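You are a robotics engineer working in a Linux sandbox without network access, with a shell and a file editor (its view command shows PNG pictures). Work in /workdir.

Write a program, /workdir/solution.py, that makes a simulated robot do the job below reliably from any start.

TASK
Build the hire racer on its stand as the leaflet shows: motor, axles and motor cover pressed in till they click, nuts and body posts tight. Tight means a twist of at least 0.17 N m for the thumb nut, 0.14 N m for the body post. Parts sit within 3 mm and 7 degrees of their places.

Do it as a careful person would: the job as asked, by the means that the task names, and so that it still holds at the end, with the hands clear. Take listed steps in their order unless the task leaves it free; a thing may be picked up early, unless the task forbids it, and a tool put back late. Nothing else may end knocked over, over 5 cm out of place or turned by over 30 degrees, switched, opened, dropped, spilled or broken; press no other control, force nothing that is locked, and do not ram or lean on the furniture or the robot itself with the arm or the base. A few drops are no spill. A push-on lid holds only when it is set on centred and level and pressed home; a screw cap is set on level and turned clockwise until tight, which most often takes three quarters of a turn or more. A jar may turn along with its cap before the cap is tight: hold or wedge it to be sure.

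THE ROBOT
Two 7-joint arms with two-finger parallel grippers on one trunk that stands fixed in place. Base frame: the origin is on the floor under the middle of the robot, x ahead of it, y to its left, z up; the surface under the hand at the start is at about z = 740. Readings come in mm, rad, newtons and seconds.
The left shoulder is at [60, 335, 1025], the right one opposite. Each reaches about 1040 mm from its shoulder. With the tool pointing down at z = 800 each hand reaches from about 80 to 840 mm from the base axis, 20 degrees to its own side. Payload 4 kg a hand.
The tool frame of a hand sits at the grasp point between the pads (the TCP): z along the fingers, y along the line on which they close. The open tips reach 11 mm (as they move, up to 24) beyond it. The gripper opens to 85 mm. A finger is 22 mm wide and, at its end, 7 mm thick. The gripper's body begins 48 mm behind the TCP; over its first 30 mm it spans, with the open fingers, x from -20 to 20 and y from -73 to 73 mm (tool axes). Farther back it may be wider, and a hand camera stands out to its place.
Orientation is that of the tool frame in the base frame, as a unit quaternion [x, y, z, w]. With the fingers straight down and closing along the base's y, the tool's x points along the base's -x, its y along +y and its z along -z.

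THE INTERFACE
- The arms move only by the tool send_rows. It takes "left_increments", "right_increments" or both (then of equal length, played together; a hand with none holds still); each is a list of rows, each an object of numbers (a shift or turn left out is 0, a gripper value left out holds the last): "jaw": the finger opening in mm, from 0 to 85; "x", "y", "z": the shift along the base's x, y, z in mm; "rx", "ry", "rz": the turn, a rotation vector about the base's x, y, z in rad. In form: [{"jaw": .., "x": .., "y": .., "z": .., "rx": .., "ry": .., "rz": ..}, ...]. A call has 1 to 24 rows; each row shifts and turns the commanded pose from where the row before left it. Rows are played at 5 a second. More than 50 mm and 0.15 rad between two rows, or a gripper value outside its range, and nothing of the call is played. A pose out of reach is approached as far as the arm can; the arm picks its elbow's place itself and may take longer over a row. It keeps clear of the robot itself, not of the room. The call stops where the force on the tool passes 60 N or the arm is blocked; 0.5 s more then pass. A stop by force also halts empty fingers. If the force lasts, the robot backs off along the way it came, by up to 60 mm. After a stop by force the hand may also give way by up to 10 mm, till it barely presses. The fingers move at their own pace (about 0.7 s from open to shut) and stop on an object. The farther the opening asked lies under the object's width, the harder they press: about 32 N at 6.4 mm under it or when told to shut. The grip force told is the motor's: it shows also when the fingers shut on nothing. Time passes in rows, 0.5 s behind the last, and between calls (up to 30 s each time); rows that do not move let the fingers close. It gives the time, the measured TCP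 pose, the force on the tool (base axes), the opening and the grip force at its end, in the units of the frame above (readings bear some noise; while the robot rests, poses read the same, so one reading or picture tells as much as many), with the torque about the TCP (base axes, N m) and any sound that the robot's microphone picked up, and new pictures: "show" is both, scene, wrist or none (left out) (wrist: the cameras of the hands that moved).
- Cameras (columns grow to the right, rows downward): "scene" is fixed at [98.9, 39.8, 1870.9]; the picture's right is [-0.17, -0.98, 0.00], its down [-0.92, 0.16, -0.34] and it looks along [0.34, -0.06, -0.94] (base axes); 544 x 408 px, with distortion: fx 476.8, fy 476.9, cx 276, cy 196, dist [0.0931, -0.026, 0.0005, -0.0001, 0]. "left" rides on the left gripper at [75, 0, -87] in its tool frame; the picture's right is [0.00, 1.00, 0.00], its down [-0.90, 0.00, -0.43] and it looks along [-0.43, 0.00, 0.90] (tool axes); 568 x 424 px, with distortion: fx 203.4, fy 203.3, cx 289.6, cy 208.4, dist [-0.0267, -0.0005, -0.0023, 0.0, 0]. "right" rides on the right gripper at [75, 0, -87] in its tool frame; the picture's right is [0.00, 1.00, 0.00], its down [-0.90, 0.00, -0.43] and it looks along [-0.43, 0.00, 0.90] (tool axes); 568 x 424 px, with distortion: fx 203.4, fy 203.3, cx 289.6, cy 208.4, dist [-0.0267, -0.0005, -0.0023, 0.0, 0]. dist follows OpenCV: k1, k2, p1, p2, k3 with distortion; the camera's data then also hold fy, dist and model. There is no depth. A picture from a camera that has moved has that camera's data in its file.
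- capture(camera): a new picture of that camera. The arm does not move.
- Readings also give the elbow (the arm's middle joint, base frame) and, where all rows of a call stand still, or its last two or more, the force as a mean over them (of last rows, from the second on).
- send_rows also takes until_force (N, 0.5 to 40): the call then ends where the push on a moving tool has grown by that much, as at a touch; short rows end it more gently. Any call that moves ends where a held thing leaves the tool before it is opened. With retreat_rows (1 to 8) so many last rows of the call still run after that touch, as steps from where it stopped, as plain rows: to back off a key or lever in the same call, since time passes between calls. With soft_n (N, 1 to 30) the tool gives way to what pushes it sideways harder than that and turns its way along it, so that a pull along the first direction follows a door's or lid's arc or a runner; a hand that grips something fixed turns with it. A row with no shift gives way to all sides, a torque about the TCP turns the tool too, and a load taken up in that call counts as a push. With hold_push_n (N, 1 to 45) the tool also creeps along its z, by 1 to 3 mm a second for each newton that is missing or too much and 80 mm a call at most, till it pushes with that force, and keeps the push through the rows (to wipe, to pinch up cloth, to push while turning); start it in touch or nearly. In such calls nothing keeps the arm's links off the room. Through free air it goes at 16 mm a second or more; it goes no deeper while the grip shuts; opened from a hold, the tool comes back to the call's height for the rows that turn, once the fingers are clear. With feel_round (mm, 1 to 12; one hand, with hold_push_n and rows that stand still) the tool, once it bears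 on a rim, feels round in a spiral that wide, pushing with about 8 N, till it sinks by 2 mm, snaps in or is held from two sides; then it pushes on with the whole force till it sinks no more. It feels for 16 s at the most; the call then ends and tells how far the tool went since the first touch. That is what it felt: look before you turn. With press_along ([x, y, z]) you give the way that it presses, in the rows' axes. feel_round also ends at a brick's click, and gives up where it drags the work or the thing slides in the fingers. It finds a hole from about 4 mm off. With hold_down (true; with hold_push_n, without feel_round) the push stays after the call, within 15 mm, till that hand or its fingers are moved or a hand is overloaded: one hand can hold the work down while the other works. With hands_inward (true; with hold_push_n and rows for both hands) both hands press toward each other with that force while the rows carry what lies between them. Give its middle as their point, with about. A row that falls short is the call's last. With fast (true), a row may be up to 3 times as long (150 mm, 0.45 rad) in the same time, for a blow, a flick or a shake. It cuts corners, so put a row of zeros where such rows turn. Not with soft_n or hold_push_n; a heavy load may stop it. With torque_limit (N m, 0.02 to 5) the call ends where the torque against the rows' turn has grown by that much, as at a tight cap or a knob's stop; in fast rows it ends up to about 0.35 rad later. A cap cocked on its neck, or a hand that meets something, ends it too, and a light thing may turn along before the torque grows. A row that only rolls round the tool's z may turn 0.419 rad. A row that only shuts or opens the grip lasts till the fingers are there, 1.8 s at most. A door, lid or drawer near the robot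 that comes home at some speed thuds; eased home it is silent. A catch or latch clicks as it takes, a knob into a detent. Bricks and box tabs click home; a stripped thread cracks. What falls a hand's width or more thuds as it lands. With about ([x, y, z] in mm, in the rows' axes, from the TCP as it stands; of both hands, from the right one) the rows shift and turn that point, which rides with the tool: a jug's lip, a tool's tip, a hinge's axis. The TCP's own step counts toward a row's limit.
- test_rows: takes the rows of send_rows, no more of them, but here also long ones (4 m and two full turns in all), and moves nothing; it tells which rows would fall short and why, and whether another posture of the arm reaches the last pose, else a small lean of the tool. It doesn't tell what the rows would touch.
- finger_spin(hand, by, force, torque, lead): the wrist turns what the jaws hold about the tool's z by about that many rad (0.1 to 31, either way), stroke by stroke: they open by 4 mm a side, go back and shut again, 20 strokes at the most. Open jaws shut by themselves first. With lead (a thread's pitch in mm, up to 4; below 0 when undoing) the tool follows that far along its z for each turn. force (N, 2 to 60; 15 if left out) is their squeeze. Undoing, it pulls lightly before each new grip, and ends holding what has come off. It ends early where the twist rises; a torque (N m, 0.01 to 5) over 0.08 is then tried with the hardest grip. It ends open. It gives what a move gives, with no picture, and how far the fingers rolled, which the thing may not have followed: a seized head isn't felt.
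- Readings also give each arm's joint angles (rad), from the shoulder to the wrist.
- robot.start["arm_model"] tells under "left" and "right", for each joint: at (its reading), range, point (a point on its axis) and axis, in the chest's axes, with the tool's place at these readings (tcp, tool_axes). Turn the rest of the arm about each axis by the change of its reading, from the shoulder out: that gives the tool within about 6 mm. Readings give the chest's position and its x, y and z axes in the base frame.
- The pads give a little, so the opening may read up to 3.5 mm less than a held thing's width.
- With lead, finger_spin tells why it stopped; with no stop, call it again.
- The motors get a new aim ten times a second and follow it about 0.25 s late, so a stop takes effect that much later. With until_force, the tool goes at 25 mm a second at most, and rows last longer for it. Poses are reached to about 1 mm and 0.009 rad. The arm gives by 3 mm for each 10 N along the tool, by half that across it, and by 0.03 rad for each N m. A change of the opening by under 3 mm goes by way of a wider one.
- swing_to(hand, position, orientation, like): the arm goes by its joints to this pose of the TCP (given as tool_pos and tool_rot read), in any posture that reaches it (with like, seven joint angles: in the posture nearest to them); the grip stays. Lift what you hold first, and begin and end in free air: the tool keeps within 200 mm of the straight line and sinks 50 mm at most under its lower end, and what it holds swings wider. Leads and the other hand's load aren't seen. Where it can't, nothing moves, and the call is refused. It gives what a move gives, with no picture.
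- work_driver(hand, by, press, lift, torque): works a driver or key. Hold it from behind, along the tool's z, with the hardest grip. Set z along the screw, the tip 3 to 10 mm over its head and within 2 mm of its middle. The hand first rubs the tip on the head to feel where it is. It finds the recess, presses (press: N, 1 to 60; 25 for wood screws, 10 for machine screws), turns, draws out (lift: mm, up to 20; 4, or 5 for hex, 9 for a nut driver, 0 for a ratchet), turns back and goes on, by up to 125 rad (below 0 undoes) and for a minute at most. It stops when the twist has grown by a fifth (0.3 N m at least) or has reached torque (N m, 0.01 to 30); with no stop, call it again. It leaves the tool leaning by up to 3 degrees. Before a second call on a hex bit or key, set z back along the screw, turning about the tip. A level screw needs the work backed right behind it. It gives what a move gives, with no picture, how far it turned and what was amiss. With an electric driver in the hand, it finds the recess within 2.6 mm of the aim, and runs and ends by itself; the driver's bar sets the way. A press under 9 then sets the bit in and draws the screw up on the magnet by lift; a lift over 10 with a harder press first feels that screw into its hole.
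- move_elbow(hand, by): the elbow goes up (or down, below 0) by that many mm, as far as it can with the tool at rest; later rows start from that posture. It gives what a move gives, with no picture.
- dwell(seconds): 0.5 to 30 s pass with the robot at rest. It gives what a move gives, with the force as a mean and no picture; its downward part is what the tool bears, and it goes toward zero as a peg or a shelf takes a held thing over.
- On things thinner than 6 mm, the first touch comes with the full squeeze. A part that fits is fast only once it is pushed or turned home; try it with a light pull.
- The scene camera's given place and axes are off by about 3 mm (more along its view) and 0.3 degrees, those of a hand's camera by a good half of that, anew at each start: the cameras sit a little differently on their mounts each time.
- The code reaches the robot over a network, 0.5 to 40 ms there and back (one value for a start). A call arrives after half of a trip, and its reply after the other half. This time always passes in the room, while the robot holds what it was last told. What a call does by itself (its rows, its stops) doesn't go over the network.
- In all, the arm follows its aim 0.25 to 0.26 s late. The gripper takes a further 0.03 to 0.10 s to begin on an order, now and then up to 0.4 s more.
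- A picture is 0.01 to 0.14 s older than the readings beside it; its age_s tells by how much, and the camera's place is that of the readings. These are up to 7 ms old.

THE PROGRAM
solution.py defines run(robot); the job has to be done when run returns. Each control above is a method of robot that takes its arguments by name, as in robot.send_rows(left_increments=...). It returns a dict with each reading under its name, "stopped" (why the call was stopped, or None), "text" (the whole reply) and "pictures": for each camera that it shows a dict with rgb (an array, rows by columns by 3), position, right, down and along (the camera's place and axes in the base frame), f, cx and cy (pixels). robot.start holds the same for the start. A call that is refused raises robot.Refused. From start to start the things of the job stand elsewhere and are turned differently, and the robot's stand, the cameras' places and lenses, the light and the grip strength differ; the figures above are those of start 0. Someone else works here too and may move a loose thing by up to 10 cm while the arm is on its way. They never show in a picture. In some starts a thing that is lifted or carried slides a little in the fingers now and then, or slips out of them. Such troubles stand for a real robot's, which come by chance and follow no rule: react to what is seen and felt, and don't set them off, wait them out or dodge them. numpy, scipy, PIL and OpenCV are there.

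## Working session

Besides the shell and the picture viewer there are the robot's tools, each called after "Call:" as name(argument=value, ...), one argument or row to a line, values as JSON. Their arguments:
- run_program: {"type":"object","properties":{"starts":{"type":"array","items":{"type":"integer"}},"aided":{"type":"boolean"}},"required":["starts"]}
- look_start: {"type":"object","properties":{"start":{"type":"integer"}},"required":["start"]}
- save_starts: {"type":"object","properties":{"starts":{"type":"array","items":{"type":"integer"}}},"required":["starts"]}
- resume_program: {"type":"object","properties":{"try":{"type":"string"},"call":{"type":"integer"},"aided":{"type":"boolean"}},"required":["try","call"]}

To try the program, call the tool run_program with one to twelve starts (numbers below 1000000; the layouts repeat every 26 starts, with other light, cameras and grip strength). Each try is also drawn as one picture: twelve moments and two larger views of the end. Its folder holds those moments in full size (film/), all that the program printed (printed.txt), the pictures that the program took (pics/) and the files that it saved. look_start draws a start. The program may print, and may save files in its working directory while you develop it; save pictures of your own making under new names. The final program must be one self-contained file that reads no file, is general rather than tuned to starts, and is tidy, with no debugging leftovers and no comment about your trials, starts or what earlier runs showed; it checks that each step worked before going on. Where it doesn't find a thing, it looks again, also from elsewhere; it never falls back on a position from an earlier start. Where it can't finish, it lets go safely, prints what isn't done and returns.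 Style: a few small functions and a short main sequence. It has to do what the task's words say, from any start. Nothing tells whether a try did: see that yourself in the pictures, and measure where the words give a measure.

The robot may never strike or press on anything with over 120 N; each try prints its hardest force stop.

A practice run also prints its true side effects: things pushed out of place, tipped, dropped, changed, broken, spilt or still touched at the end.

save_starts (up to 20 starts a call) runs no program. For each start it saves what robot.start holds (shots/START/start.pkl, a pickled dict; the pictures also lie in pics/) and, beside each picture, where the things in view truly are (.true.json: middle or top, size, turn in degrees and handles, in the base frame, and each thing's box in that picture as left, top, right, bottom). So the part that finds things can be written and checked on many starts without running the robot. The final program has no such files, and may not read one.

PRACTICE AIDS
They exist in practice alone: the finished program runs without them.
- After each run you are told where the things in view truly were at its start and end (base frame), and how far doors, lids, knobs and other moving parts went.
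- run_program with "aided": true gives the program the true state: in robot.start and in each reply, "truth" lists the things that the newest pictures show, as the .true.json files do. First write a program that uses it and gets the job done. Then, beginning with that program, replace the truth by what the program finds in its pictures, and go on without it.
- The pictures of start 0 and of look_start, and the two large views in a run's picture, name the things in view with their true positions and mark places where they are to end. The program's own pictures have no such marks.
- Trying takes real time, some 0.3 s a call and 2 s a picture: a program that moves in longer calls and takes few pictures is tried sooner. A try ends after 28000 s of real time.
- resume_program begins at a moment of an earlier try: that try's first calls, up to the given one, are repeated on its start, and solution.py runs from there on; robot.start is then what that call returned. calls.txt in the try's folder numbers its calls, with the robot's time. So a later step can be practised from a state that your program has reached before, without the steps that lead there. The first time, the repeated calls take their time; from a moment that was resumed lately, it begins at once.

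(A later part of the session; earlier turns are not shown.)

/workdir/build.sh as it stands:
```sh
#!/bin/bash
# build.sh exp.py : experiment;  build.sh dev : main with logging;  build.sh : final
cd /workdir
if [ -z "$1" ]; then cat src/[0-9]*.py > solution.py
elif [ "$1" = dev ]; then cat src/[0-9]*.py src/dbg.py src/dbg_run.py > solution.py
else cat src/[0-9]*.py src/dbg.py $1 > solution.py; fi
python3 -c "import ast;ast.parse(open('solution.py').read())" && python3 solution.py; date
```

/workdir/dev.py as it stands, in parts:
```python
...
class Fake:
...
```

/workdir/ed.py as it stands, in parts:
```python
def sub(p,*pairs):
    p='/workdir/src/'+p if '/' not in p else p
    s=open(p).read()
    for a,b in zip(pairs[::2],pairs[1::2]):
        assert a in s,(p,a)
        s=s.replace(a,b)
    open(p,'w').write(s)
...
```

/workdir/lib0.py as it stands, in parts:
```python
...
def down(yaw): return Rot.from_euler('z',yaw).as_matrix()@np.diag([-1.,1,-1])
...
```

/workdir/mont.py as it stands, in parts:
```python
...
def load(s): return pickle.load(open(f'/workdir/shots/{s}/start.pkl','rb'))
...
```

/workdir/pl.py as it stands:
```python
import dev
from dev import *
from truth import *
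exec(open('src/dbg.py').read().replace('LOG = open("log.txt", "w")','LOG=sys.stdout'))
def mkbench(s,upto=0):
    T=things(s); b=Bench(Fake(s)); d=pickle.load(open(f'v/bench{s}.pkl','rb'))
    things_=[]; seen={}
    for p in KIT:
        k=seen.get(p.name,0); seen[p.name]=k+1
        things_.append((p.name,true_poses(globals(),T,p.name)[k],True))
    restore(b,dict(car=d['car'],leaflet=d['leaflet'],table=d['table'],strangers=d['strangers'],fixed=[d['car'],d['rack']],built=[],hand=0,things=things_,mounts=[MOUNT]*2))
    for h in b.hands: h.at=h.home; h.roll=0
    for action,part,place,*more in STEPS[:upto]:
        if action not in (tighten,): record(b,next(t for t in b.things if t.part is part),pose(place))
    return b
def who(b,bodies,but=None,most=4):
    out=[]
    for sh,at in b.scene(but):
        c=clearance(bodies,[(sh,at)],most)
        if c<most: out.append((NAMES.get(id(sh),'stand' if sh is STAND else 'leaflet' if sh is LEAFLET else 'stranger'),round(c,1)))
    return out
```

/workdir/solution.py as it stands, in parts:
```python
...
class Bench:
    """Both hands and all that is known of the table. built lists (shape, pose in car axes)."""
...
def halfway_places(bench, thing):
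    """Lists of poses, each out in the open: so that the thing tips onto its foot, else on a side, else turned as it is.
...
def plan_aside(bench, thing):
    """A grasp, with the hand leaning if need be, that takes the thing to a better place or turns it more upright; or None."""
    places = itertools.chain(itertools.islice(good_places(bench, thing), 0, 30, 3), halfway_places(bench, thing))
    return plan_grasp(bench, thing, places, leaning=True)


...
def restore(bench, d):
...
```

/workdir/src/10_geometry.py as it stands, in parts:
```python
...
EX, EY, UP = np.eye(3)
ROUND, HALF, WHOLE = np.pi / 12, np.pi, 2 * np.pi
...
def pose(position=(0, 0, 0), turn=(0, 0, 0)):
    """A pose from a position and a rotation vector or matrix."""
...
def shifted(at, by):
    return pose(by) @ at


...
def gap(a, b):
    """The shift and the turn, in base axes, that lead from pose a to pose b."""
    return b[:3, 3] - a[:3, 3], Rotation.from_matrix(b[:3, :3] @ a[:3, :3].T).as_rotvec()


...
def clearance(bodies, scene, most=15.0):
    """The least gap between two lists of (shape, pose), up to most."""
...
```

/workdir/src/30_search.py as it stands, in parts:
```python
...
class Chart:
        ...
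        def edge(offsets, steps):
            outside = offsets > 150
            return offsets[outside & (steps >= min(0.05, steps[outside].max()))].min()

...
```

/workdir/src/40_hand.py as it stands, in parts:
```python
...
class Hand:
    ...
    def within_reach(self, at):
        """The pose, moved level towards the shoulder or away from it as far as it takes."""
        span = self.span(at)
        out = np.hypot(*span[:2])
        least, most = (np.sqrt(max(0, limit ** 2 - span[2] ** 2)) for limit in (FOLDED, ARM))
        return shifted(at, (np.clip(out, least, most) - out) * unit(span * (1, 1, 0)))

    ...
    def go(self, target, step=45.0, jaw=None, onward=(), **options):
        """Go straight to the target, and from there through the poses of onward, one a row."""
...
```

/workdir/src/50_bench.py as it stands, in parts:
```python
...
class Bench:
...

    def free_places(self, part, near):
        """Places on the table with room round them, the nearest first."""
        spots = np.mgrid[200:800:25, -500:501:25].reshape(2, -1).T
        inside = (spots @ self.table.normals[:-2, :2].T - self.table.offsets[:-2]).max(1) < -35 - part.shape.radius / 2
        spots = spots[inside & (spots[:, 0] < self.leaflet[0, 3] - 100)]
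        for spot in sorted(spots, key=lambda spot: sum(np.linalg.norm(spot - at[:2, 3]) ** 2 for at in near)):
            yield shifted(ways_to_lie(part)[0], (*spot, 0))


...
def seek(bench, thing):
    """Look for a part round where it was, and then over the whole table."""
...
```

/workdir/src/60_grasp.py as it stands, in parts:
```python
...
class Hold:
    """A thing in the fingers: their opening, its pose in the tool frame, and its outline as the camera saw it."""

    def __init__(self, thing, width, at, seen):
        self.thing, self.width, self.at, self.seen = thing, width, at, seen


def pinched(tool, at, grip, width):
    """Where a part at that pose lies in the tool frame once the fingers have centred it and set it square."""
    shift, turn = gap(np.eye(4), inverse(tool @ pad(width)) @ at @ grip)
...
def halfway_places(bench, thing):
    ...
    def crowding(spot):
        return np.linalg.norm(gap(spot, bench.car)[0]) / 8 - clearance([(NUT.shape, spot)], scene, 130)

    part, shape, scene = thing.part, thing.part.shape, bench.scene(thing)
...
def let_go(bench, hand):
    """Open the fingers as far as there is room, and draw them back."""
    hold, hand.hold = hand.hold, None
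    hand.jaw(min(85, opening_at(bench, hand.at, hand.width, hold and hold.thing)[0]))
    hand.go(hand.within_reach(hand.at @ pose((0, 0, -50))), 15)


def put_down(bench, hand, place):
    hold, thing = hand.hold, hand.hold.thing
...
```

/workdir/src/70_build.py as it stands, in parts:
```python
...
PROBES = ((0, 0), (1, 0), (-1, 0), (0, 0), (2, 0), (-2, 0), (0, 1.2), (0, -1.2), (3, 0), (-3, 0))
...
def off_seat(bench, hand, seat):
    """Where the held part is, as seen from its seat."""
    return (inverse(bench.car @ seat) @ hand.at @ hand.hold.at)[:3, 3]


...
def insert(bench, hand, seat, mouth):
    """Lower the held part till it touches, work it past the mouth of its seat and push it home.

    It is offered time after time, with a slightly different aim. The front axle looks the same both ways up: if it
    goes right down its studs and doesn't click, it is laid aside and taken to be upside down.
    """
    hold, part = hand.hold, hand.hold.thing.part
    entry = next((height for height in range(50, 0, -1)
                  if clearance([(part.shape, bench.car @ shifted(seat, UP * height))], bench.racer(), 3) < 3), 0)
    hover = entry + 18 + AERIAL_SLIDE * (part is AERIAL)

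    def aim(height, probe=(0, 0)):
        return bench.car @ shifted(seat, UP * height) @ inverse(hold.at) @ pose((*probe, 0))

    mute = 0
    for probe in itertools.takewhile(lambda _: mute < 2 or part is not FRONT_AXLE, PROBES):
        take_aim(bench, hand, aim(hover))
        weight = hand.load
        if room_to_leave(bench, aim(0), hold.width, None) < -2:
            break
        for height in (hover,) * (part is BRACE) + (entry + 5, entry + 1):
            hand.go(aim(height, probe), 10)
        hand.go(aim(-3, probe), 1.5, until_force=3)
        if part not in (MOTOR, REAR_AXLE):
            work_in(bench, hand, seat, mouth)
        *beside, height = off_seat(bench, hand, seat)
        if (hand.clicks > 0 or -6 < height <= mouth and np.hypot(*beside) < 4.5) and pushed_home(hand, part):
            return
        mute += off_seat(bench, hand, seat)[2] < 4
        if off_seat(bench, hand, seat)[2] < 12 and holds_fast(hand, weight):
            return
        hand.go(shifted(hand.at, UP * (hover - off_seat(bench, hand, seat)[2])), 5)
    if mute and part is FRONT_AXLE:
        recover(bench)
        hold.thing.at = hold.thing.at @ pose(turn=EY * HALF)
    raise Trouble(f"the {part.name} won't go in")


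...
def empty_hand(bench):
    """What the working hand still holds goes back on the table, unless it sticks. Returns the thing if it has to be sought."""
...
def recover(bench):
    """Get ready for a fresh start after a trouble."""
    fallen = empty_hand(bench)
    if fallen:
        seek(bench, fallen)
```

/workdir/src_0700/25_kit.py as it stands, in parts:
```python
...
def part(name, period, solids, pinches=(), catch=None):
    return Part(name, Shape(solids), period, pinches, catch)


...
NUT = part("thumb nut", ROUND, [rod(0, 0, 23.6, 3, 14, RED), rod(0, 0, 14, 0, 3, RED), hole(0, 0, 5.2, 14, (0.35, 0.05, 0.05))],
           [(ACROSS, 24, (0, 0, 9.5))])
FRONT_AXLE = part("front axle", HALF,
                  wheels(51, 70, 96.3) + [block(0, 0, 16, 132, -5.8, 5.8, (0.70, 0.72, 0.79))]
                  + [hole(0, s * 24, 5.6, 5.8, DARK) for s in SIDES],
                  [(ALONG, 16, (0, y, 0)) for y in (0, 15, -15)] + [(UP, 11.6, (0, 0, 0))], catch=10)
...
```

```bash
cd /workdir; cp -r src src_0925; cat > e2.py <<'EOF'
from ed import sub
sub('src/60_grasp.py',
'''    """A thing in the fingers: their opening, its pose in the tool frame, and its outline as the camera saw it."""

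    def __init__(self, thing, width, at, seen):
        self.thing, self.width, self.at, self.seen = thing, width, at, seen
''',
'''    """A thing in the fingers: their opening, its pose in the tool frame, and its outline as the camera saw it.

    mute counts how often it went right down into its seat without a click.
    """

    def __init__(self, thing, width, at, seen):
        self.thing, self.width, self.at, self.seen, self.mute = thing, width, at, seen, 0
''',
'''        return np.linalg.norm(gap(spot, bench.car)[0]) / 8 - clearance([(NUT.shape, spot)], scene, 130)
''',
'''        return np.linalg.norm(gap(spot, bench.car)[0]) / 8 - clearance([(NUT.shape, spot)], scene, min(130, 0.7 * bench.inset(spot[:2, 3])))
''',
'''    """Open the fingers as far as there is room, and draw them back."""
''',
'''    """Open the fingers as far as there is room, and draw them back; a leaning hand then rises clear."""
''',
'''    hand.go(hand.within_reach(hand.at @ pose((0, 0, -50))), 15)
''',
'''    hand.go(hand.within_reach(hand.at @ pose((0, 0, -50))), 15)
    if hand.at[2, 2] > -0.95:
        hand.go(hand.within_reach(shifted(hand.at, 70 * UP)), 15)
''')
sub('src/50_bench.py',
'''    def free_places(self, part, near):
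''',
'''    def inset(self, spots):
        """How far these spots lie inside the table's edge."""
        return np.min(self.table.offsets[:-2] - spots @ self.table.normals[:-2, :2].T, -1)

    def free_places(self, part, near):
''',
'''        inside = (spots @ self.table.normals[:-2, :2].T - self.table.offsets[:-2]).max(1) < -35 - part.shape.radius / 2
        spots = spots[inside & (spots[:, 0] < self.leaflet[0, 3] - 100)]
''',
'''        spots = spots[(self.inset(spots) > 35 + part.shape.radius / 2) & (spots[:, 0] < self.leaflet[0, 3] - 100)]
''')
sub('src/70_build.py',
'''    It is offered time after time, with a slightly different aim. The front axle looks the same both ways up: if it
    goes right down its studs and doesn't click, it is laid aside and taken to be upside down.
''',
'''    It is offered time after time, with a slightly different aim.
''',
'''    mute = 0
    for probe in itertools.takewhile(lambda _: mute < 2 or part is not FRONT_AXLE, PROBES):
''',
'''    for probe in itertools.takewhile(lambda _: hold.mute < 2 or part is not FRONT_AXLE, PROBES):
''',
'''        mute += off_seat(bench, hand, seat)[2] < 4
''',
'''        hold.mute += off_seat(bench, hand, seat)[2] < 4
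''',
'''    if mute and part is FRONT_AXLE:
        recover(bench)
        hold.thing.at = hold.thing.at @ pose(turn=EY * HALF)
''', '',
'''    """Get ready for a fresh start after a trouble."""
    fallen = empty_hand(bench)
    if fallen:
        seek(bench, fallen)
''',
'''    """Get ready for a fresh start. The front axle looks the same both ways up, but only one way does it click on its studs."""
    hold = bench.hand.hold
    fallen = empty_hand(bench)
    if fallen:
        seek(bench, fallen)
    elif hold and hold.mute and hold.thing.part is FRONT_AXLE:
        hold.thing.at = hold.thing.at @ pose(turn=EY * HALF)
''')
EOF
cat ed.py; python3 e2.py; ./build.sh; cat src/35_fallen.py | sed -n 1,139p; grep -n "def clearance" -A22 src/10_geometry.py
```

```text
def sub(p,*pairs):
    p='/workdir/src/'+p if '/' not in p else p
    s=open(p).read()
    for a,b in zip(pairs[::2],pairs[1::2]):
        assert a in s,(p,a)
        s=s.replace(a,b)
    open(p,'w').write(s)
def between(p,a,b,new):
    p='/workdir/src/'+p if '/' not in p else p
    s=open(p).read(); i=s.index(a); j=s.index(b,i) if b else len(s)
    open(p,'w').write(s[:i]+new+s[j:])
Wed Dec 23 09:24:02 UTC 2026


# ---------------------------------------------------------------- finding a part that has fallen

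def skin(shape, count=160):
    """Points spread evenly over the shape, with their normals and the indices of their solids."""
    points = np.random.default_rng(0).uniform(shape.low - 1, shape.high + 1, (20000, 3))
    heights = [points @ solid.normals.T - solid.offsets for solid in shape.solids]
    outside = np.array([height.max(1) for height in heights])
    kept = np.flatnonzero(np.abs(outside.min(0)) < 0.5)[:count]
    solids = outside[:, kept].argmin(0)
    return points[kept], np.array([shape.solids[k].normals[heights[k][i].argmax()] for i, k in zip(kept, solids)]), solids


class Sighting:
    """For each pixel, how much more it looks like each solid of a part than like what is known to be there."""

    def __init__(self, views, shape, scene, table):
        self.views, self.shape, self.depths, self.evidence = views, shape, [], []
        self.points, self.normals, self.solids = skin(shape)
        for view in views:
            depth, colour = view.render(scene + [(table, np.eye(4))])
            known = np.max([likeness(view.tones, np.roll(colour, shift, (0, 1))) for shift in itertools.product((-2, 0, 2), repeat=2)], 0)
            shown = np.isfinite(depth) & ~view.covered(view.cover + scene[:1])
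            self.depths.append(depth)
            self.evidence.append(shown * np.log([(likeness(view.tones, 0.9 * solid.colour) + 0.1) / (known + 0.1) for solid in shape.solids]))

    def look_up(self, index, points, solids):
        """The evidence at these points in one picture; none where they are hidden."""
        view = self.views[index]
        pixels = view.project(points.reshape(-1, 3)).reshape(*points.shape[:-1], 2)
        shown = view.holds(pixels)
        columns, rows = np.moveaxis(np.int32(pixels * shown[..., None] + 0.5), -1, 0)
        shown &= np.linalg.norm(points - view.at[:3, 3], axis=-1) < self.depths[index][rows, columns] + 3
        return shown * self.evidence[index][solids, rows, columns]

    def scores(self, middles, turns):
        """The evidence summed over the part's outline, for many poses."""
        points = middles[:, None] + (self.points - self.shape.middle) @ turns.transpose(0, 2, 1)
        normals = self.normals @ turns.transpose(0, 2, 1)
        return sum((self.look_up(index, points, self.solids) * np.maximum(0, (normals * unit(view.at[:3, 3] - points)).sum(2))).mean(1)
                   for index, view in enumerate(self.views))

    def score(self, at):
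        return self.scores(apply(at, self.shape.middle)[None], at[None, :3, :3])[0]

    def places(self, near, count):
        """Where the pictures agree best that there is something of the part's colours."""
        grid = np.moveaxis(np.mgrid[-220:221:4.0, -220:221:4.0, 2:100:6.0], 0, -1) + (*near[:2], TABLE)
        sights = np.array([np.max([self.look_up(index, grid, solid) for solid in set(self.solids)], 0) for index in range(len(self.views))])
        width = self.shape.radius / 12
        agreed = gaussian_filter(np.maximum(sights.mean(0) - 0.5 * sights.std(0), 0), (width, width, 1))
        peaks = np.flatnonzero(agreed == maximum_filter(agreed, 7))
        return grid.reshape(-1, 3)[peaks[np.argsort(-agreed.ravel()[peaks])[:count]]]

    def guesses(self, near):
        """Likely poses: many random turns at each place, the best of them bettered by random steps."""
        random = np.random.default_rng(0)
        middles = np.repeat(self.places(near, 5), 300, 0)
        turns = Rotation.random(len(middles), random).as_matrix()
        scores = self.scores(middles, turns)
        for count, size in zip(np.geomspace(500, 24, 24).astype(int), np.geomspace(1, 0.1, 24)):
            best = np.argsort(-scores)[:count]
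            tried = np.repeat(best, 1000 // count)
            new_middles = middles[tried] + random.normal(0, size * self.shape.radius / 5, (len(tried), 3))
            new_turns = Rotation.from_rotvec(random.normal(0, 0.25 * size, (len(tried), 3))).as_matrix() @ turns[tried]
            new_scores = self.scores(new_middles, new_turns)
            pick = new_scores.reshape(count, -1).argmax(1) + np.arange(count) * (1000 // count)
            better = new_scores[pick] > scores[best]
            middles, turns, scores = middles[best], turns[best], scores[best]
            middles[better], turns[better], scores[better] = new_middles[pick[better]], new_turns[pick[better]], new_scores[pick[better]]
        return [pose(middles[k], turns[k]) @ pose(-self.shape.middle) for k in np.argsort(-scores)]


def distinct(shape, poses):
    """The poses without those that nearly repeat an earlier one."""
    kept = []
    for at in poses:
        if all(np.abs(apply(at, shape.corners) - apply(other, shape.corners)).max() > shape.radius / 3 for other in kept):
            kept.append(at)
    return kept


def rolled(shape, at):
    """The shape at the same spot, turned by quarters about each of its axes."""
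    return [at @ pose(shape.middle, axis * quarters * HALF / 2) @ pose(-shape.middle) for axis in np.eye(3) for quarters in (1, 2, 3)]


def righted(part, at):
    """Of all the poses in which the part looks the same, the one that is nearest to its first way to lie."""
    if part in (MOTOR, REAR_AXLE):
        turn = EY * np.arctan2(at[2, 0], at[2, 2])
    elif part.period == ROUND:
        turn = UP * np.arctan2(-at[2, 1], -at[2, 0])
    else:
        turn = EX * HALF * (part in (FRONT_AXLE, BUMPER) and at[2, 2] < 0)
    return at @ pose(part.shape.middle, turn) @ pose(-part.shape.middle)


def label_shown(views, part, at):
    """Above 1 where the pictures show print on the top of a box at this pose, and far below where they show it bare."""
    corner = part.shape.solids[1].high.max(0)
    grid = np.c_[np.mgrid[-1:1:21j, -1:1:21j].reshape(2, -1).T, np.ones(441)]
    points, contrasts = apply(at, grid * (corner - (3, 3, 0))), []
    for view in views:
        pixels = view.project(points)
        hidden = not view.holds(pixels).all() or np.isfinite(cast(view.cover, view.at[:3, 3], view.rays(pixels))[0]).any()
        if unit(view.at[:3, 3] - points.mean(0)) @ at[:3, 2] > 0.35 and not hidden:
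            shade = np.log(view.sample(pixels[None])[0].mean(1) + 10)
            contrasts.append(np.std(shade - grid @ np.linalg.lstsq(grid, shade, rcond=None)[0]))
    return np.clip(np.median(contrasts or 0.06) / 0.08, 0.35, 1.3)


def find_fallen(views, part, near, scene, table):
    """The pose of a part that may lie any way up, on the table or on something else; or None. The leaflet heads the scene."""
    shape, sighting = part.shape, Sighting(views, part.shape, scene, table)
    chart = Chart(views, near[:2, 3] - 260, near[:2, 3] + 260)
    chart.blank_outside(table)
    chart.explain(scene[:1])

    def merit(found):
        at, share = found
        sunk = -clearance([(shape, at)], scene[1:], min(0, lowest([(shape, at)]) - TABLE))
        way_up = label_shown(views, part, at) if part in LABELLED else 1.15 if righted(part, at)[2, 2] > 0.7 else 1
        return max(0, share - 0.02 * sunk) ** 2 * sighting.score(at) * way_up

    def fitted(starts):
        return [fit(views, shape, at, (6, 6, 6, 0.25, 0.25, 0.25), scene, (7, 5, 3, 2, 1.5), pose(shape.middle)) for at in starts]

    rests = ways_to_lie(part) + [shifted(ways_to_lie(part)[0], UP * (DECK + 7))]
    lying = [at for guesses in chart.candidates(part, rests, [near]) for _, at in guesses]
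    found = fitted(distinct(shape, sighting.guesses(near[:3, 3]))[:8] + sorted(lying, key=sighting.score)[-8:])
    for _ in range(2):
        found += fitted(rolled(shape, max(found, key=merit)[0]))
    at, share = max((refine(views, part, righted(part, at), scene) for at, _ in sorted(found, key=merit)[-8:]), key=merit)
    if part is FRONT_AXLE:
        at, share = resolve(views, part, at, scene)
        at = at @ pose(turn=EY * HALF * (at[:3, 2] @ near[:3, 2] < 0))
    return at if share > 0.35 and sighting.score(at) > 0.1 else None
156:def clearance(bodies, scene, most=15.0):
157-    """The least gap between two lists of (shape, pose), up to most."""
158-    for (a, at_a), (b, at_b) in itertools.product(bodies, scene):
159-        between = inverse(at_b) @ at_a
160-        corners = apply(between, a.corners)
161-        if (corners.min(0) < b.high + max(most, 0)).all() and (corners.max(0) > b.low - max(most, 0)).all():
162-            most = a.distance(apply(inverse(between), b.probes), b.distance(apply(between, a.probes), most))
163-    return most
164-
165-
166-def lowest(bodies):
167-    return min(apply(at, shape.corners)[:, 2].min() for shape, at in bodies)
168-
169-
170-def moved(at, bodies):
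171-    return [(shape, at @ place) for shape, place in bodies]
172-
173-
174-def cast(scene, origin, rays):
175-    """Follow unit rays into a list of (shape, pose): distance, shaded colour and index of what each meets."""
176-    distance = np.full(len(rays), np.inf)
177-    colour = np.ones((len(rays), 3))
178-    met = np.full(len(rays), -1)
```

```bash
cd /workdir; cat exp9.py; sed -n 1,60p t4.py; grep -n "FRONT_AXLE" -B1 -A6 src/25_kit.py | head -60
```

```text
RESUME = None
STOP_AT = None
TORQUE_TEST = True
class Stop(Exception): pass
STATES = {}
def dump(): pickle.dump(dict(shots=SHOTS, states=STATES), open("shots.pkl", "wb"))
def gfmt(g): return g and f"{g.hand.side} tool {tfmt(g.tool)} wrist {g.hand.wrist(g.tool):.1f} w {g.width} open {g.opening} end {fmt(g.end)}"
hook("fit", lambda r, s, views, shape, at, *a, **k: not G["quiet"] and f"{NAMES.get(id(shape), 'seen')} share {r[1]:.2f} moved {fmt(inverse(at) @ r[0])}")
hook("take_stock", lambda r, s, b, w: f"car {fmt(b.car)} leaflet {fmt(b.leaflet)} rack {fmt(b.fixed[1][1])} strangers {[x.middle[:2].round().tolist() for x, _ in b.strangers]}\n    "
     + "\n    ".join(f"{t.part.name} {t.sure and fmt(t.at)}" for t in b.things), True)
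hook("calibrate", lambda r, s, b, h, e: f"{h.side} mount {fmt(inverse(MOUNT) @ h.mount)} car {fmt(b.car)}")
hook("seek", lambda r, s, b, t: f"{t.part.name} {fmt(t.at)} {err(t.part, t.at)}", True)
hook("confirm", lambda r, s, b, g: f"{r} {g.thing.part.name} {fmt(g.thing.at)} {err(g.thing.part, g.thing.at)}")
hook("pick_up", lambda r, s, b, g: f"width {g.hand.width} marks {np.isfinite(g.hand.hold.seen.marks[:, 0]).sum()}", before=lambda b, g: log("  GRASP", gfmt(g)))
hook("follow_slide", lambda r, s, hold, view, o: f"moved {fmt(inverse(s) @ hold.at)} {err(hold.thing.part, view.tool @ hold.at)}", before=lambda hold, *a: hold.at)
hook("follow_car", lambda r, s, b, *a: fmt(b.car))
hook("is_seated", lambda r, s, b, h, part, tool, seat, *a: f"{r} seat {err(part, b.car @ seat)}")
hook("off_seat", lambda r, s, *a: str(np.round(r, 1)))
hook("holds_fast", lambda r, s, h, w: f"{r} load {h.load} weight {w}")
hook("plan_aside", lambda r, s, *a: gfmt(r))
hook("recover", before=lambda b: log("  RECOVER", b.hand.hold and b.hand.hold.thing.part.name))
_init = Trouble.__init__
def _trouble(self, text):
    _init(self, text); log(f"TROUBLE t={G['t']:.0f} call {G['call']}: {text}")
Trouble.__init__ = _trouble
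def _step(bench, action, part, place, *more):
    k = len(STATES) + (RESUME[1] if RESUME else 0)
    STATES[k] = plain(bench); G["tag"] = f"{k} {part.name}"; dump()
    if k == STOP_AT: raise Stop
    log(f"STEP {k} {action.__name__} {part.name} t={G['t']:.0f} call {G['call']} cpu {time.process_time():.0f}")
hook("persist", before=_step)
_persist, COUNT = persist, itertools.count()
def persist(*a):
    if not RESUME or next(COUNT) >= RESUME[1]: _persist(*a)
_ready = get_ready
def get_ready(bench):
    G["bench"] = bench
    if not RESUME: return _ready(bench)
    d = pickle.load(open(f"/workdir/runs/{RESUME[0]}/shots.pkl", "rb"))["states"][RESUME[1]]
    restore(bench, d); G["call"] = d["call"]
def torque_test(bench):
    for part, place, t in ((NUT, NEAR_NUT, .18), (NUT, FAR_NUT, .18), (POST, NEAR_POST, .15), (POST, FAR_POST, .15)):
        hand = min(bench.hands, key=lambda hand: hand.strain(wound_back(bench, hand, part, place)) + (hand is not bench.hand))
        start = wound_back(bench, hand, part, place)
        reach_in(bench, hand, hand.upright(start[:3, 3], 0), part.pinches[0][1] + 12)
        hand.jaw(0); a = yaw_of(hand.at @ DOWN)
        stopped = hand.turn(.46, .02, torque_limit=t)
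        log(f"TORQUE {part.name} {place} turned {wrap(a - yaw_of(hand.at @ DOWN)):.2f} {stopped}")
        let_go(bench, hand)
    stand_clear(bench)
_run = run
def run(robot):
    try:
        _run(Spy(robot))
        if TORQUE_TEST and not G["bench"].things: torque_test(G["bench"])
    except Stop: pass
    except Exception:
        log("CRASH " + traceback.format_exc()); print(traceback.format_exc()[-600:])
    log(f"END t={G['t']:.0f} call {G['call']} cpu {time.process_time():.0f}"); dump()
hook("put_down", lambda r, s, b, h, p: fmt(p))
def run(robot):
    robot = Spy(robot); bench = Bench(robot)
    try:
        get_ready(bench)
        thing = next(t for t in bench.things if t.part is FRONT_AXLE)
        thing.at = thing.at @ pose(turn=EY * HALF)
        _Trouble = Trouble.__init__; count = [0]
        def limited(self, text):
            _Trouble(self, text); count[0] += 1
            if count[0] > 3: raise Stop
        Trouble.__init__ = limited
        persist(bench, press_in, FRONT_AXLE, (108, 0, 52))
        bench.hand.look(); log("FINAL " + err(FRONT_AXLE, bench.car @ pose((108, 0, 52))))
    except Stop: pass
    except Exception:
        log("CRASH " + traceback.format_exc()); print(traceback.format_exc()[-600:])
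    log(f"END t={G['t']:.0f} call {G['call']} cpu {time.process_time():.0f}"); dump()
# check states[0] of survey runs against truth, and run the planner offline from them
from pl import *
import dev
def conf(b,g): return True
def aside(b,t):
    g=plan_aside(b,t); OUT.append(f"aside({t.part.name} {g.hand.side[0]} lean {np.degrees(np.arccos(min(1,-g.tool[2,2]))):.0f} open+{g.opening-g.width:.0f} {t.at[:2,3].round()}->{g.end[:2,3].round()})"); t.at=g.end; b.hand=g.hand
def pick(b,g):
    b.hand=g.hand; held=pinched(g.tool,g.thing.at,g.grip,g.width); o,r=opening_at(b,g.end@inverse(held),g.width,g.thing); b.t=g.thing
    if (r<1.1 and g.thing.part not in(BUMPER,REAR_AXLE)) or r<-.5 or g.opening<g.width+10: OUT.append(f"{g.thing.part.name} {g.hand.side[0]} w{g.width} open+{g.opening-g.width:.0f} endroom {r:.1f}")
def nseek(b,t): raise Trouble('seek '+t.part.name)
dev.confirm,dev.set_aside,dev.pick_up,dev.seek=conf,aside,pick,nseek
for run in sys.argv[1:]:
    s=int(run.split('start')[1])%26
    d=pickle.load(open(f'v/state{s}.pkl','rb')) if run.startswith('start') else pickle.load(open(f'runs/{run}/shots.pkl','rb'))['states'][0]
    b=Bench(Fake(s)); restore(b,d); G['truth']=things(s); OUT=[]; t0=time.time()
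    for h in b.hands: h.at=h.home; h.roll=0
    for t in b.things:
        if not t.sure: OUT.append('MISSING '+t.part.name); continue
        T=[x for x in G['truth'] if x['name']==TRUE[t.part.name][0]]
        c=apply(t.at,t.part.shape.middle); x=min(T,key=lambda x:np.linalg.norm(c-x['centre']))
        tilt=np.degrees(np.arccos(t.at[2,2])); yaw=np.degrees(wrap(yaw_of(t.at)-np.radians(x['yaw']+TRUE[t.part.name][1]),t.part.period)) if t.part.period>1 else 0
        if np.linalg.norm(c-x['centre'])>3.5 or tilt>3 or abs(yaw)>4 or (x['tilt']>3 and t.part not in (MOTOR,REAR_AXLE,FRONT_AXLE)): OUT.append(f"[{t.part.name} {err(t.part,t.at)} mytilt {tilt:.0f}]")
    for action,part,place,*more in STEPS:
        if action in (tighten,): continue
        try: fetch(b,part,place)
        except Trouble as e: OUT.append('NOWAY '+str(e)); b.t=next(t for t in b.things if t.part is part)
        record(b,b.t,pose(place))
    print(s,round(time.time()-t0),'; '.join(OUT),flush=True)
101-           [(ACROSS, 24, (0, 0, 9.5))])
102:FRONT_AXLE = part("front axle", HALF,
103-                  wheels(51, 70, 96.3) + [block(0, 0, 16, 132, -5.8, 5.8, (0.70, 0.72, 0.79))]
104-                  + [hole(0, s * 24, 5.6, 5.8, DARK) for s in SIDES],
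105-                  [(ALONG, 16, (0, y, 0)) for y in (0, 15, -15)] + [(UP, 11.6, (0, 0, 0))], catch=10)
106-BUMPER = part("bumper", WHOLE,
107-              [prism(mirrored([(-18, 64), (6, 64), (17.3, 50), (23.5, 24)]), 0, 20, ORANGE)]
108-              + [hole(0, s * 30, 7, 20, (0.45, 0.14, 0.02)) for s in SIDES],
--
115-# the biggest things first, as they are sought in this order
116:KIT = (REAR_AXLE, FRONT_AXLE, BATTERY, BUMPER, COVER, MOTOR, BRACE, CONTROLLER, SERVO, RECEIVER, TRANSPONDER,
117-       NUT, NUT, POST, POST, AERIAL)
118-LABELLED = (BATTERY, CONTROLLER, SERVO, RECEIVER, TRANSPONDER)
119-
120-
121-def pad(width):
122-    """The place between the pads, 5 mm behind their tips, in the tool frame; the tips advance as the fingers close."""
```

```bash
cd /workdir; ./build.sh dev; cat > t24.py <<'EOF'
from pl import *
s=14
d=pickle.load(open(f'v/state{s}.pkl','rb'))
b=Bench(Fake(s)); restore(b,d)
for h in b.hands: h.at=h.home; h.roll=0
print(b.table.low,b.table.high, b.inset(np.array([250.,-100])), b.inset(np.array([[250.,-100],[400,0]])))
t=next(t for t in b.things if t.part is FRONT_AXLE)
t.at=t.at@pose(turn=EY*HALF)
t0=time.time()
print([p[0][:2,3].round() for p in itertools.islice(halfway_places(b,t),8) if p])
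g=plan_aside(b,t); print(g.hand.side,g.end.round(2),time.time()-t0)
EOF
ls v/state*.pkl | head -30; timeout 200 python3 t24.py; ./build.sh; cp solution.py final_v2.py; python3 -m pyflakes solution.py 2>/dev/null | head
```

```text
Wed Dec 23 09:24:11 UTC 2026
v/state12.pkl
v/state13.pkl
v/state14.pkl
v/state15.pkl
v/state16.pkl
v/state17.pkl
v/state18.pkl
v/state19.pkl
v/state20.pkl
v/state21.pkl
v/state22.pkl
v/state23.pkl
[ 393. -711.  739.] [1086.  504.  740.] -143.0 [-143.    7.]
[array([650., 350.]), array([650., 375.]), array([600., 400.])]
left [[ -0.    -1.     0.   650.  ]
 [ -0.6    0.     0.8  350.  ]
 [ -0.8    0.    -0.6  765.44]
 [  0.     0.     0.     1.  ]] 10.820291519165039
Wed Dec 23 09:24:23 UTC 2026
```

Call:
run_program(
  starts=[304,305,306,307],
)

```text
start 304: the program ran to its end; ended at 1734 s after 1005 calls; force stops 0; side effects: none; picture: runs/030_start304/film.png
truly, at the start (base frame, mm): short battery middle [501.0, 214.0, 752.0], turned -73.0 degrees; steering servo middle [636.0, 66.0, 756.0], turned -177.0 degrees; speed controller middle [613.0, 243.0, 750.0], turned 70.0 degrees; radio receiver middle [419.0, 90.0, 748.0], turned 88.0 degrees; lap transponder middle [589.0, 185.0, 747.0], turned 121.0 degrees; battery brace middle [348.0, 76.0, 747.0], turned 89.0 degrees; foam bumper middle [586.0, 400.0, 750.0], turned 156.0 degrees; aerial tube middle [623.0, -318.0, 803.0], turned -79.0 degrees; electric motor middle [433.0, -353.0, 758.0], turned -107.0 degrees; rear axle middle [438.0, -445.0, 768.0], turned -89.0 degrees; front axle middle [356.0, -114.0, 766.0], turned 5.0 degrees; motor cover middle [532.0, -324.0, 748.0], turned -90.0 degrees; thumb nut middle [617.0, -194.0, 747.0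], turned -36.0 degrees; thumb nut middle [575.0, -265.0, 747.0], turned 172.0 degrees; body post middle [656.0, -243.0, 771.0], turned -39.0 degrees; body post middle [460.0, -278.0, 771.0], turned 128.0 degrees
truly, at the end (base frame, mm): short battery middle [520.0, -100.0, 785.0], turned -90.0 degrees; steering servo middle [520.0, 22.0, 789.0], turned -90.0 degrees; speed controller middle [491.0, -34.0, 783.0], turned 90.0 degrees; radio receiver middle [550.0, -34.0, 781.0], turned 90.0 degrees; lap transponder middle [477.0, 13.0, 780.0], turned 90.0 degrees; battery brace middle [520.0, -100.0, 805.0], turned -180.0 degrees; foam bumper middle [520.0, 102.0, 783.0], turned 179.0 degrees; aerial tube middle [562.0, 11.0, 828.0], turned -45.0 degrees; electric motor middle [529.0, -160.0, 792.0], turned -90.0 degrees; rear axle middle [520.0, -197.0, 794.0], turned -90.0 degrees; front axle middle [519.0, 58.0, 792.0], turned -90.0 degrees; motor cover middle [520.0, -177.0, 820.0], turned -90.0 degrees; thumb nut middle [460.0, -100.0, 809.0], turned -165.0 degrees; thumb nut middle [579.0, -100.0, 809.0], turned 54.0 degrees; body post middle [549.0, 98.0, 824.0], turned -131.0 degrees; body post middle [489.0, 98.0, 824.0], turned 68.0 degrees
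the thumb nut slipped from the fingers; trying again
the fingers met something on their way down; trying again
the racer is built

start 305: the program ran to its end; ended at 1291 s after 777 calls; force stops 0; side effects: none; picture: runs/030_start305/film.png
truly, at the start (base frame, mm): short battery middle [363.0, 470.0, 752.0], turned -171.0 degrees; steering servo middle [572.0, 193.0, 756.0], turned -11.0 degrees; speed controller middle [516.0, 268.0, 750.0], turned 46.0 degrees; radio receiver middle [654.0, 250.0, 748.0], turned -61.0 degrees; lap transponder middle [369.0, 366.0, 747.0], turned 71.0 degrees; battery brace middle [331.0, 141.0, 747.0], turned -47.0 degrees; foam bumper middle [603.0, 402.0, 750.0], turned -112.0 degrees; aerial tube middle [559.0, -193.0, 803.0], turned -90.0 degrees; electric motor middle [351.0, -252.0, 758.0], turned -99.0 degrees; rear axle middle [410.0, -333.0, 768.0], turned -88.0 degrees; front axle middle [306.0, -87.0, 766.0], turned -6.0 degrees; motor cover middle [557.0, -469.0, 748.0], turned -35.0 degrees; thumb nut middle [632.0, -372.0, 747.0], turned 1.0 degrees; thumb nut middle [491.0, -211.0, 747.0], turned -20.0 degrees; body post middle [394.0, -166.0, 771.0], turned 71.0 degrees; body post middle [608.0, -130.0, 771.0], turned 86.0 degrees
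truly, at the end (base frame, mm): short battery middle [470.0, 0.0, 785.0], turned 90.0 degrees; steering servo middle [470.0, 123.0, 789.0], turned -90.0 degrees; speed controller middle [441.0, 67.0, 783.0], turned 90.0 degrees; radio receiver middle [501.0, 66.0, 781.0], turned -90.0 degrees; lap transponder middle [427.0, 113.0, 780.0], turned 90.0 degrees; battery brace middle [471.0, 0.0, 805.0], turned 0.0 degrees; foam bumper middle [471.0, 202.0, 783.0], turned 179.0 degrees; aerial tube middle [515.0, 110.0, 828.0], turned -60.0 degrees; electric motor middle [479.0, -60.0, 792.0], turned -90.0 degrees; rear axle middle [470.0, -97.0, 794.0], turned -90.0 degrees; front axle middle [470.0, 158.0, 792.0], turned -90.0 degrees; motor cover middle [470.0, -77.0, 820.0], turned 90.0 degrees; thumb nut middle [529.0, 0.0, 809.0], turned -87.0 degrees; thumb nut middle [410.0, 0.0, 809.0], turned 99.0 degrees; body post middle [440.0, 198.0, 824.0], turned -40.0 degrees; body post middle [500.0, 198.0, 824.0], turned -15.0 degrees
the rear axle slipped from the fingers; trying again
the racer is built

start 306: the program ran to its end; ended at 1359 s after 897 calls; force stops 0; side effects: none; picture: runs/030_start306/film.png
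truly, at the start (base frame, mm): short battery middle [372.0, 209.0, 752.0], turned -86.0 degrees; steering servo middle [415.0, 341.0, 756.0], turned 144.0 degrees; speed controller middle [596.0, 535.0, 750.0], turned -16.0 degrees; radio receiver middle [512.0, 489.0, 748.0], turned -150.0 degrees; lap transponder middle [382.0, 99.0, 747.0], turned -141.0 degrees; battery brace middle [638.0, -11.0, 747.0], turned 105.0 degrees; foam bumper middle [578.0, 396.0, 750.0], turned -93.0 degrees; aerial tube middle [592.0, -201.0, 803.0], turned -86.0 degrees; electric motor middle [467.0, -249.0, 758.0], turned -73.0 degrees; rear axle middle [442.0, -347.0, 768.0], turned -93.0 degrees; front axle middle [357.0, -52.0, 766.0], turned 4.0 degrees; motor cover middle [488.0, -463.0, 748.0], turned 122.0 degrees; thumb nut middle [431.0, -107.0, 747.0], turned 101.0 degrees; thumb nut middle [361.0, -280.0, 747.0], turned 97.0 degrees; body post middle [641.0, -225.0, 771.0], turned 108.0 degrees; body post middle [423.0, -161.0, 771.0], turned -75.0 degrees
truly, at the end (base frame, mm): short battery middle [519.0, -1.0, 785.0], turned -91.0 degrees; steering servo middle [520.0, 122.0, 789.0], turned -91.0 degrees; speed controller middle [491.0, 66.0, 783.0], turned -91.0 degrees; radio receiver middle [551.0, 65.0, 781.0], turned 89.0 degrees; lap transponder middle [477.0, 112.0, 780.0], turned -91.0 degrees; battery brace middle [520.0, -1.0, 805.0], turned 179.0 degrees; foam bumper middle [522.0, 201.0, 783.0], turned 179.0 degrees; aerial tube middle [561.0, 110.0, 828.0], turned -61.0 degrees; electric motor middle [527.0, -60.0, 792.0], turned -90.0 degrees; rear axle middle [518.0, -97.0, 794.0], turned -90.0 degrees; front axle middle [521.0, 158.0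, 792.0], turned 89.0 degrees; motor cover middle [518.0, -77.0, 820.0], turned 89.0 degrees; thumb nut middle [460.0, 0.0, 809.0], turned -33.0 degrees; thumb nut middle [579.0, -1.0, 809.0], turned -5.0 degrees; body post middle [551.0, 197.0, 824.0], turned -134.0 degrees; body post middle [491.0, 198.0, 824.0], turned -145.0 degrees
the fingers met something on their way down; trying again
the racer is built

start 307: the program ran to its end; ended at 1232 s after 767 calls; force stops 0; side effects: none; picture: runs/030_start307/film.png
truly, at the start (base frame, mm): short battery middle [645.0, 41.0, 752.0], turned 175.0 degrees; steering servo middle [629.0, 218.0, 756.0], turned 136.0 degrees; speed controller middle [384.0, 264.0, 750.0], turned 69.0 degrees; radio receiver middle [445.0, 306.0, 748.0], turned 90.0 degrees; lap transponder middle [640.0, 352.0, 747.0], turned 89.0 degrees; battery brace middle [545.0, 238.0, 747.0], turned 124.0 degrees; foam bumper middle [457.0, 386.0, 750.0], turned -23.0 degrees; aerial tube middle [609.0, -243.0, 803.0], turned -90.0 degrees; electric motor middle [425.0, -258.0, 758.0], turned -67.0 degrees; rear axle middle [460.0, -360.0, 768.0], turned -95.0 degrees; front axle middle [357.0, -88.0, 766.0], turned -5.0 degrees; motor cover middle [512.0, -532.0, 748.0], turned 104.0 degrees; thumb nut middle [650.0, -63.0, 747.0], turned -147.0 degrees; thumb nut middle [793.0, -298.0, 747.0], turned 133.0 degrees; body post middle [681.0, -359.0, 771.0], turned 125.0 degrees; body post middle [675.0, -423.0, 771.0], turned -29.0 degrees
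truly, at the end (base frame, mm): short battery middle [520.0, -50.0, 785.0], turned -90.0 degrees; steering servo middle [520.0, 71.0, 789.0], turned -90.0 degrees; speed controller middle [491.0, 16.0, 783.0], turned 90.0 degrees; radio receiver middle [551.0, 16.0, 781.0], turned 90.0 degrees; lap transponder middle [477.0, 61.0, 780.0], turned 90.0 degrees; battery brace middle [521.0, -50.0, 805.0], turned -180.0 degrees; foam bumper middle [520.0, 151.0, 783.0], turned 180.0 degrees; aerial tube middle [562.0, 60.0, 828.0], turned -60.0 degrees; electric motor middle [529.0, -110.0, 792.0], turned -90.0 degrees; rear axle middle [520.0, -147.0, 794.0], turned -89.0 degrees; front axle middle [519.0, 108.0, 792.0], turned -90.0 degrees; motor cover middle [520.0, -127.0, 820.0], turned 90.0 degrees; thumb nut middle [460.0, -50.0, 809.0], turned 81.0 degrees; thumb nut middle [579.0, -50.0, 809.0], turned 18.0 degrees; body post middle [549.0, 148.0, 824.0], turned 80.0 degrees; body post middle [489.0, 148.0, 824.0], turned -70.0 degrees
the racer is built
```

```bash
cd /workdir; cmp solution.py final_v2.py && echo same; ls runs | tail -8
```

```text
same
029_start117
029_start211
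029_start300
029_start302
030_start304
030_start305
030_start306
030_start307
```

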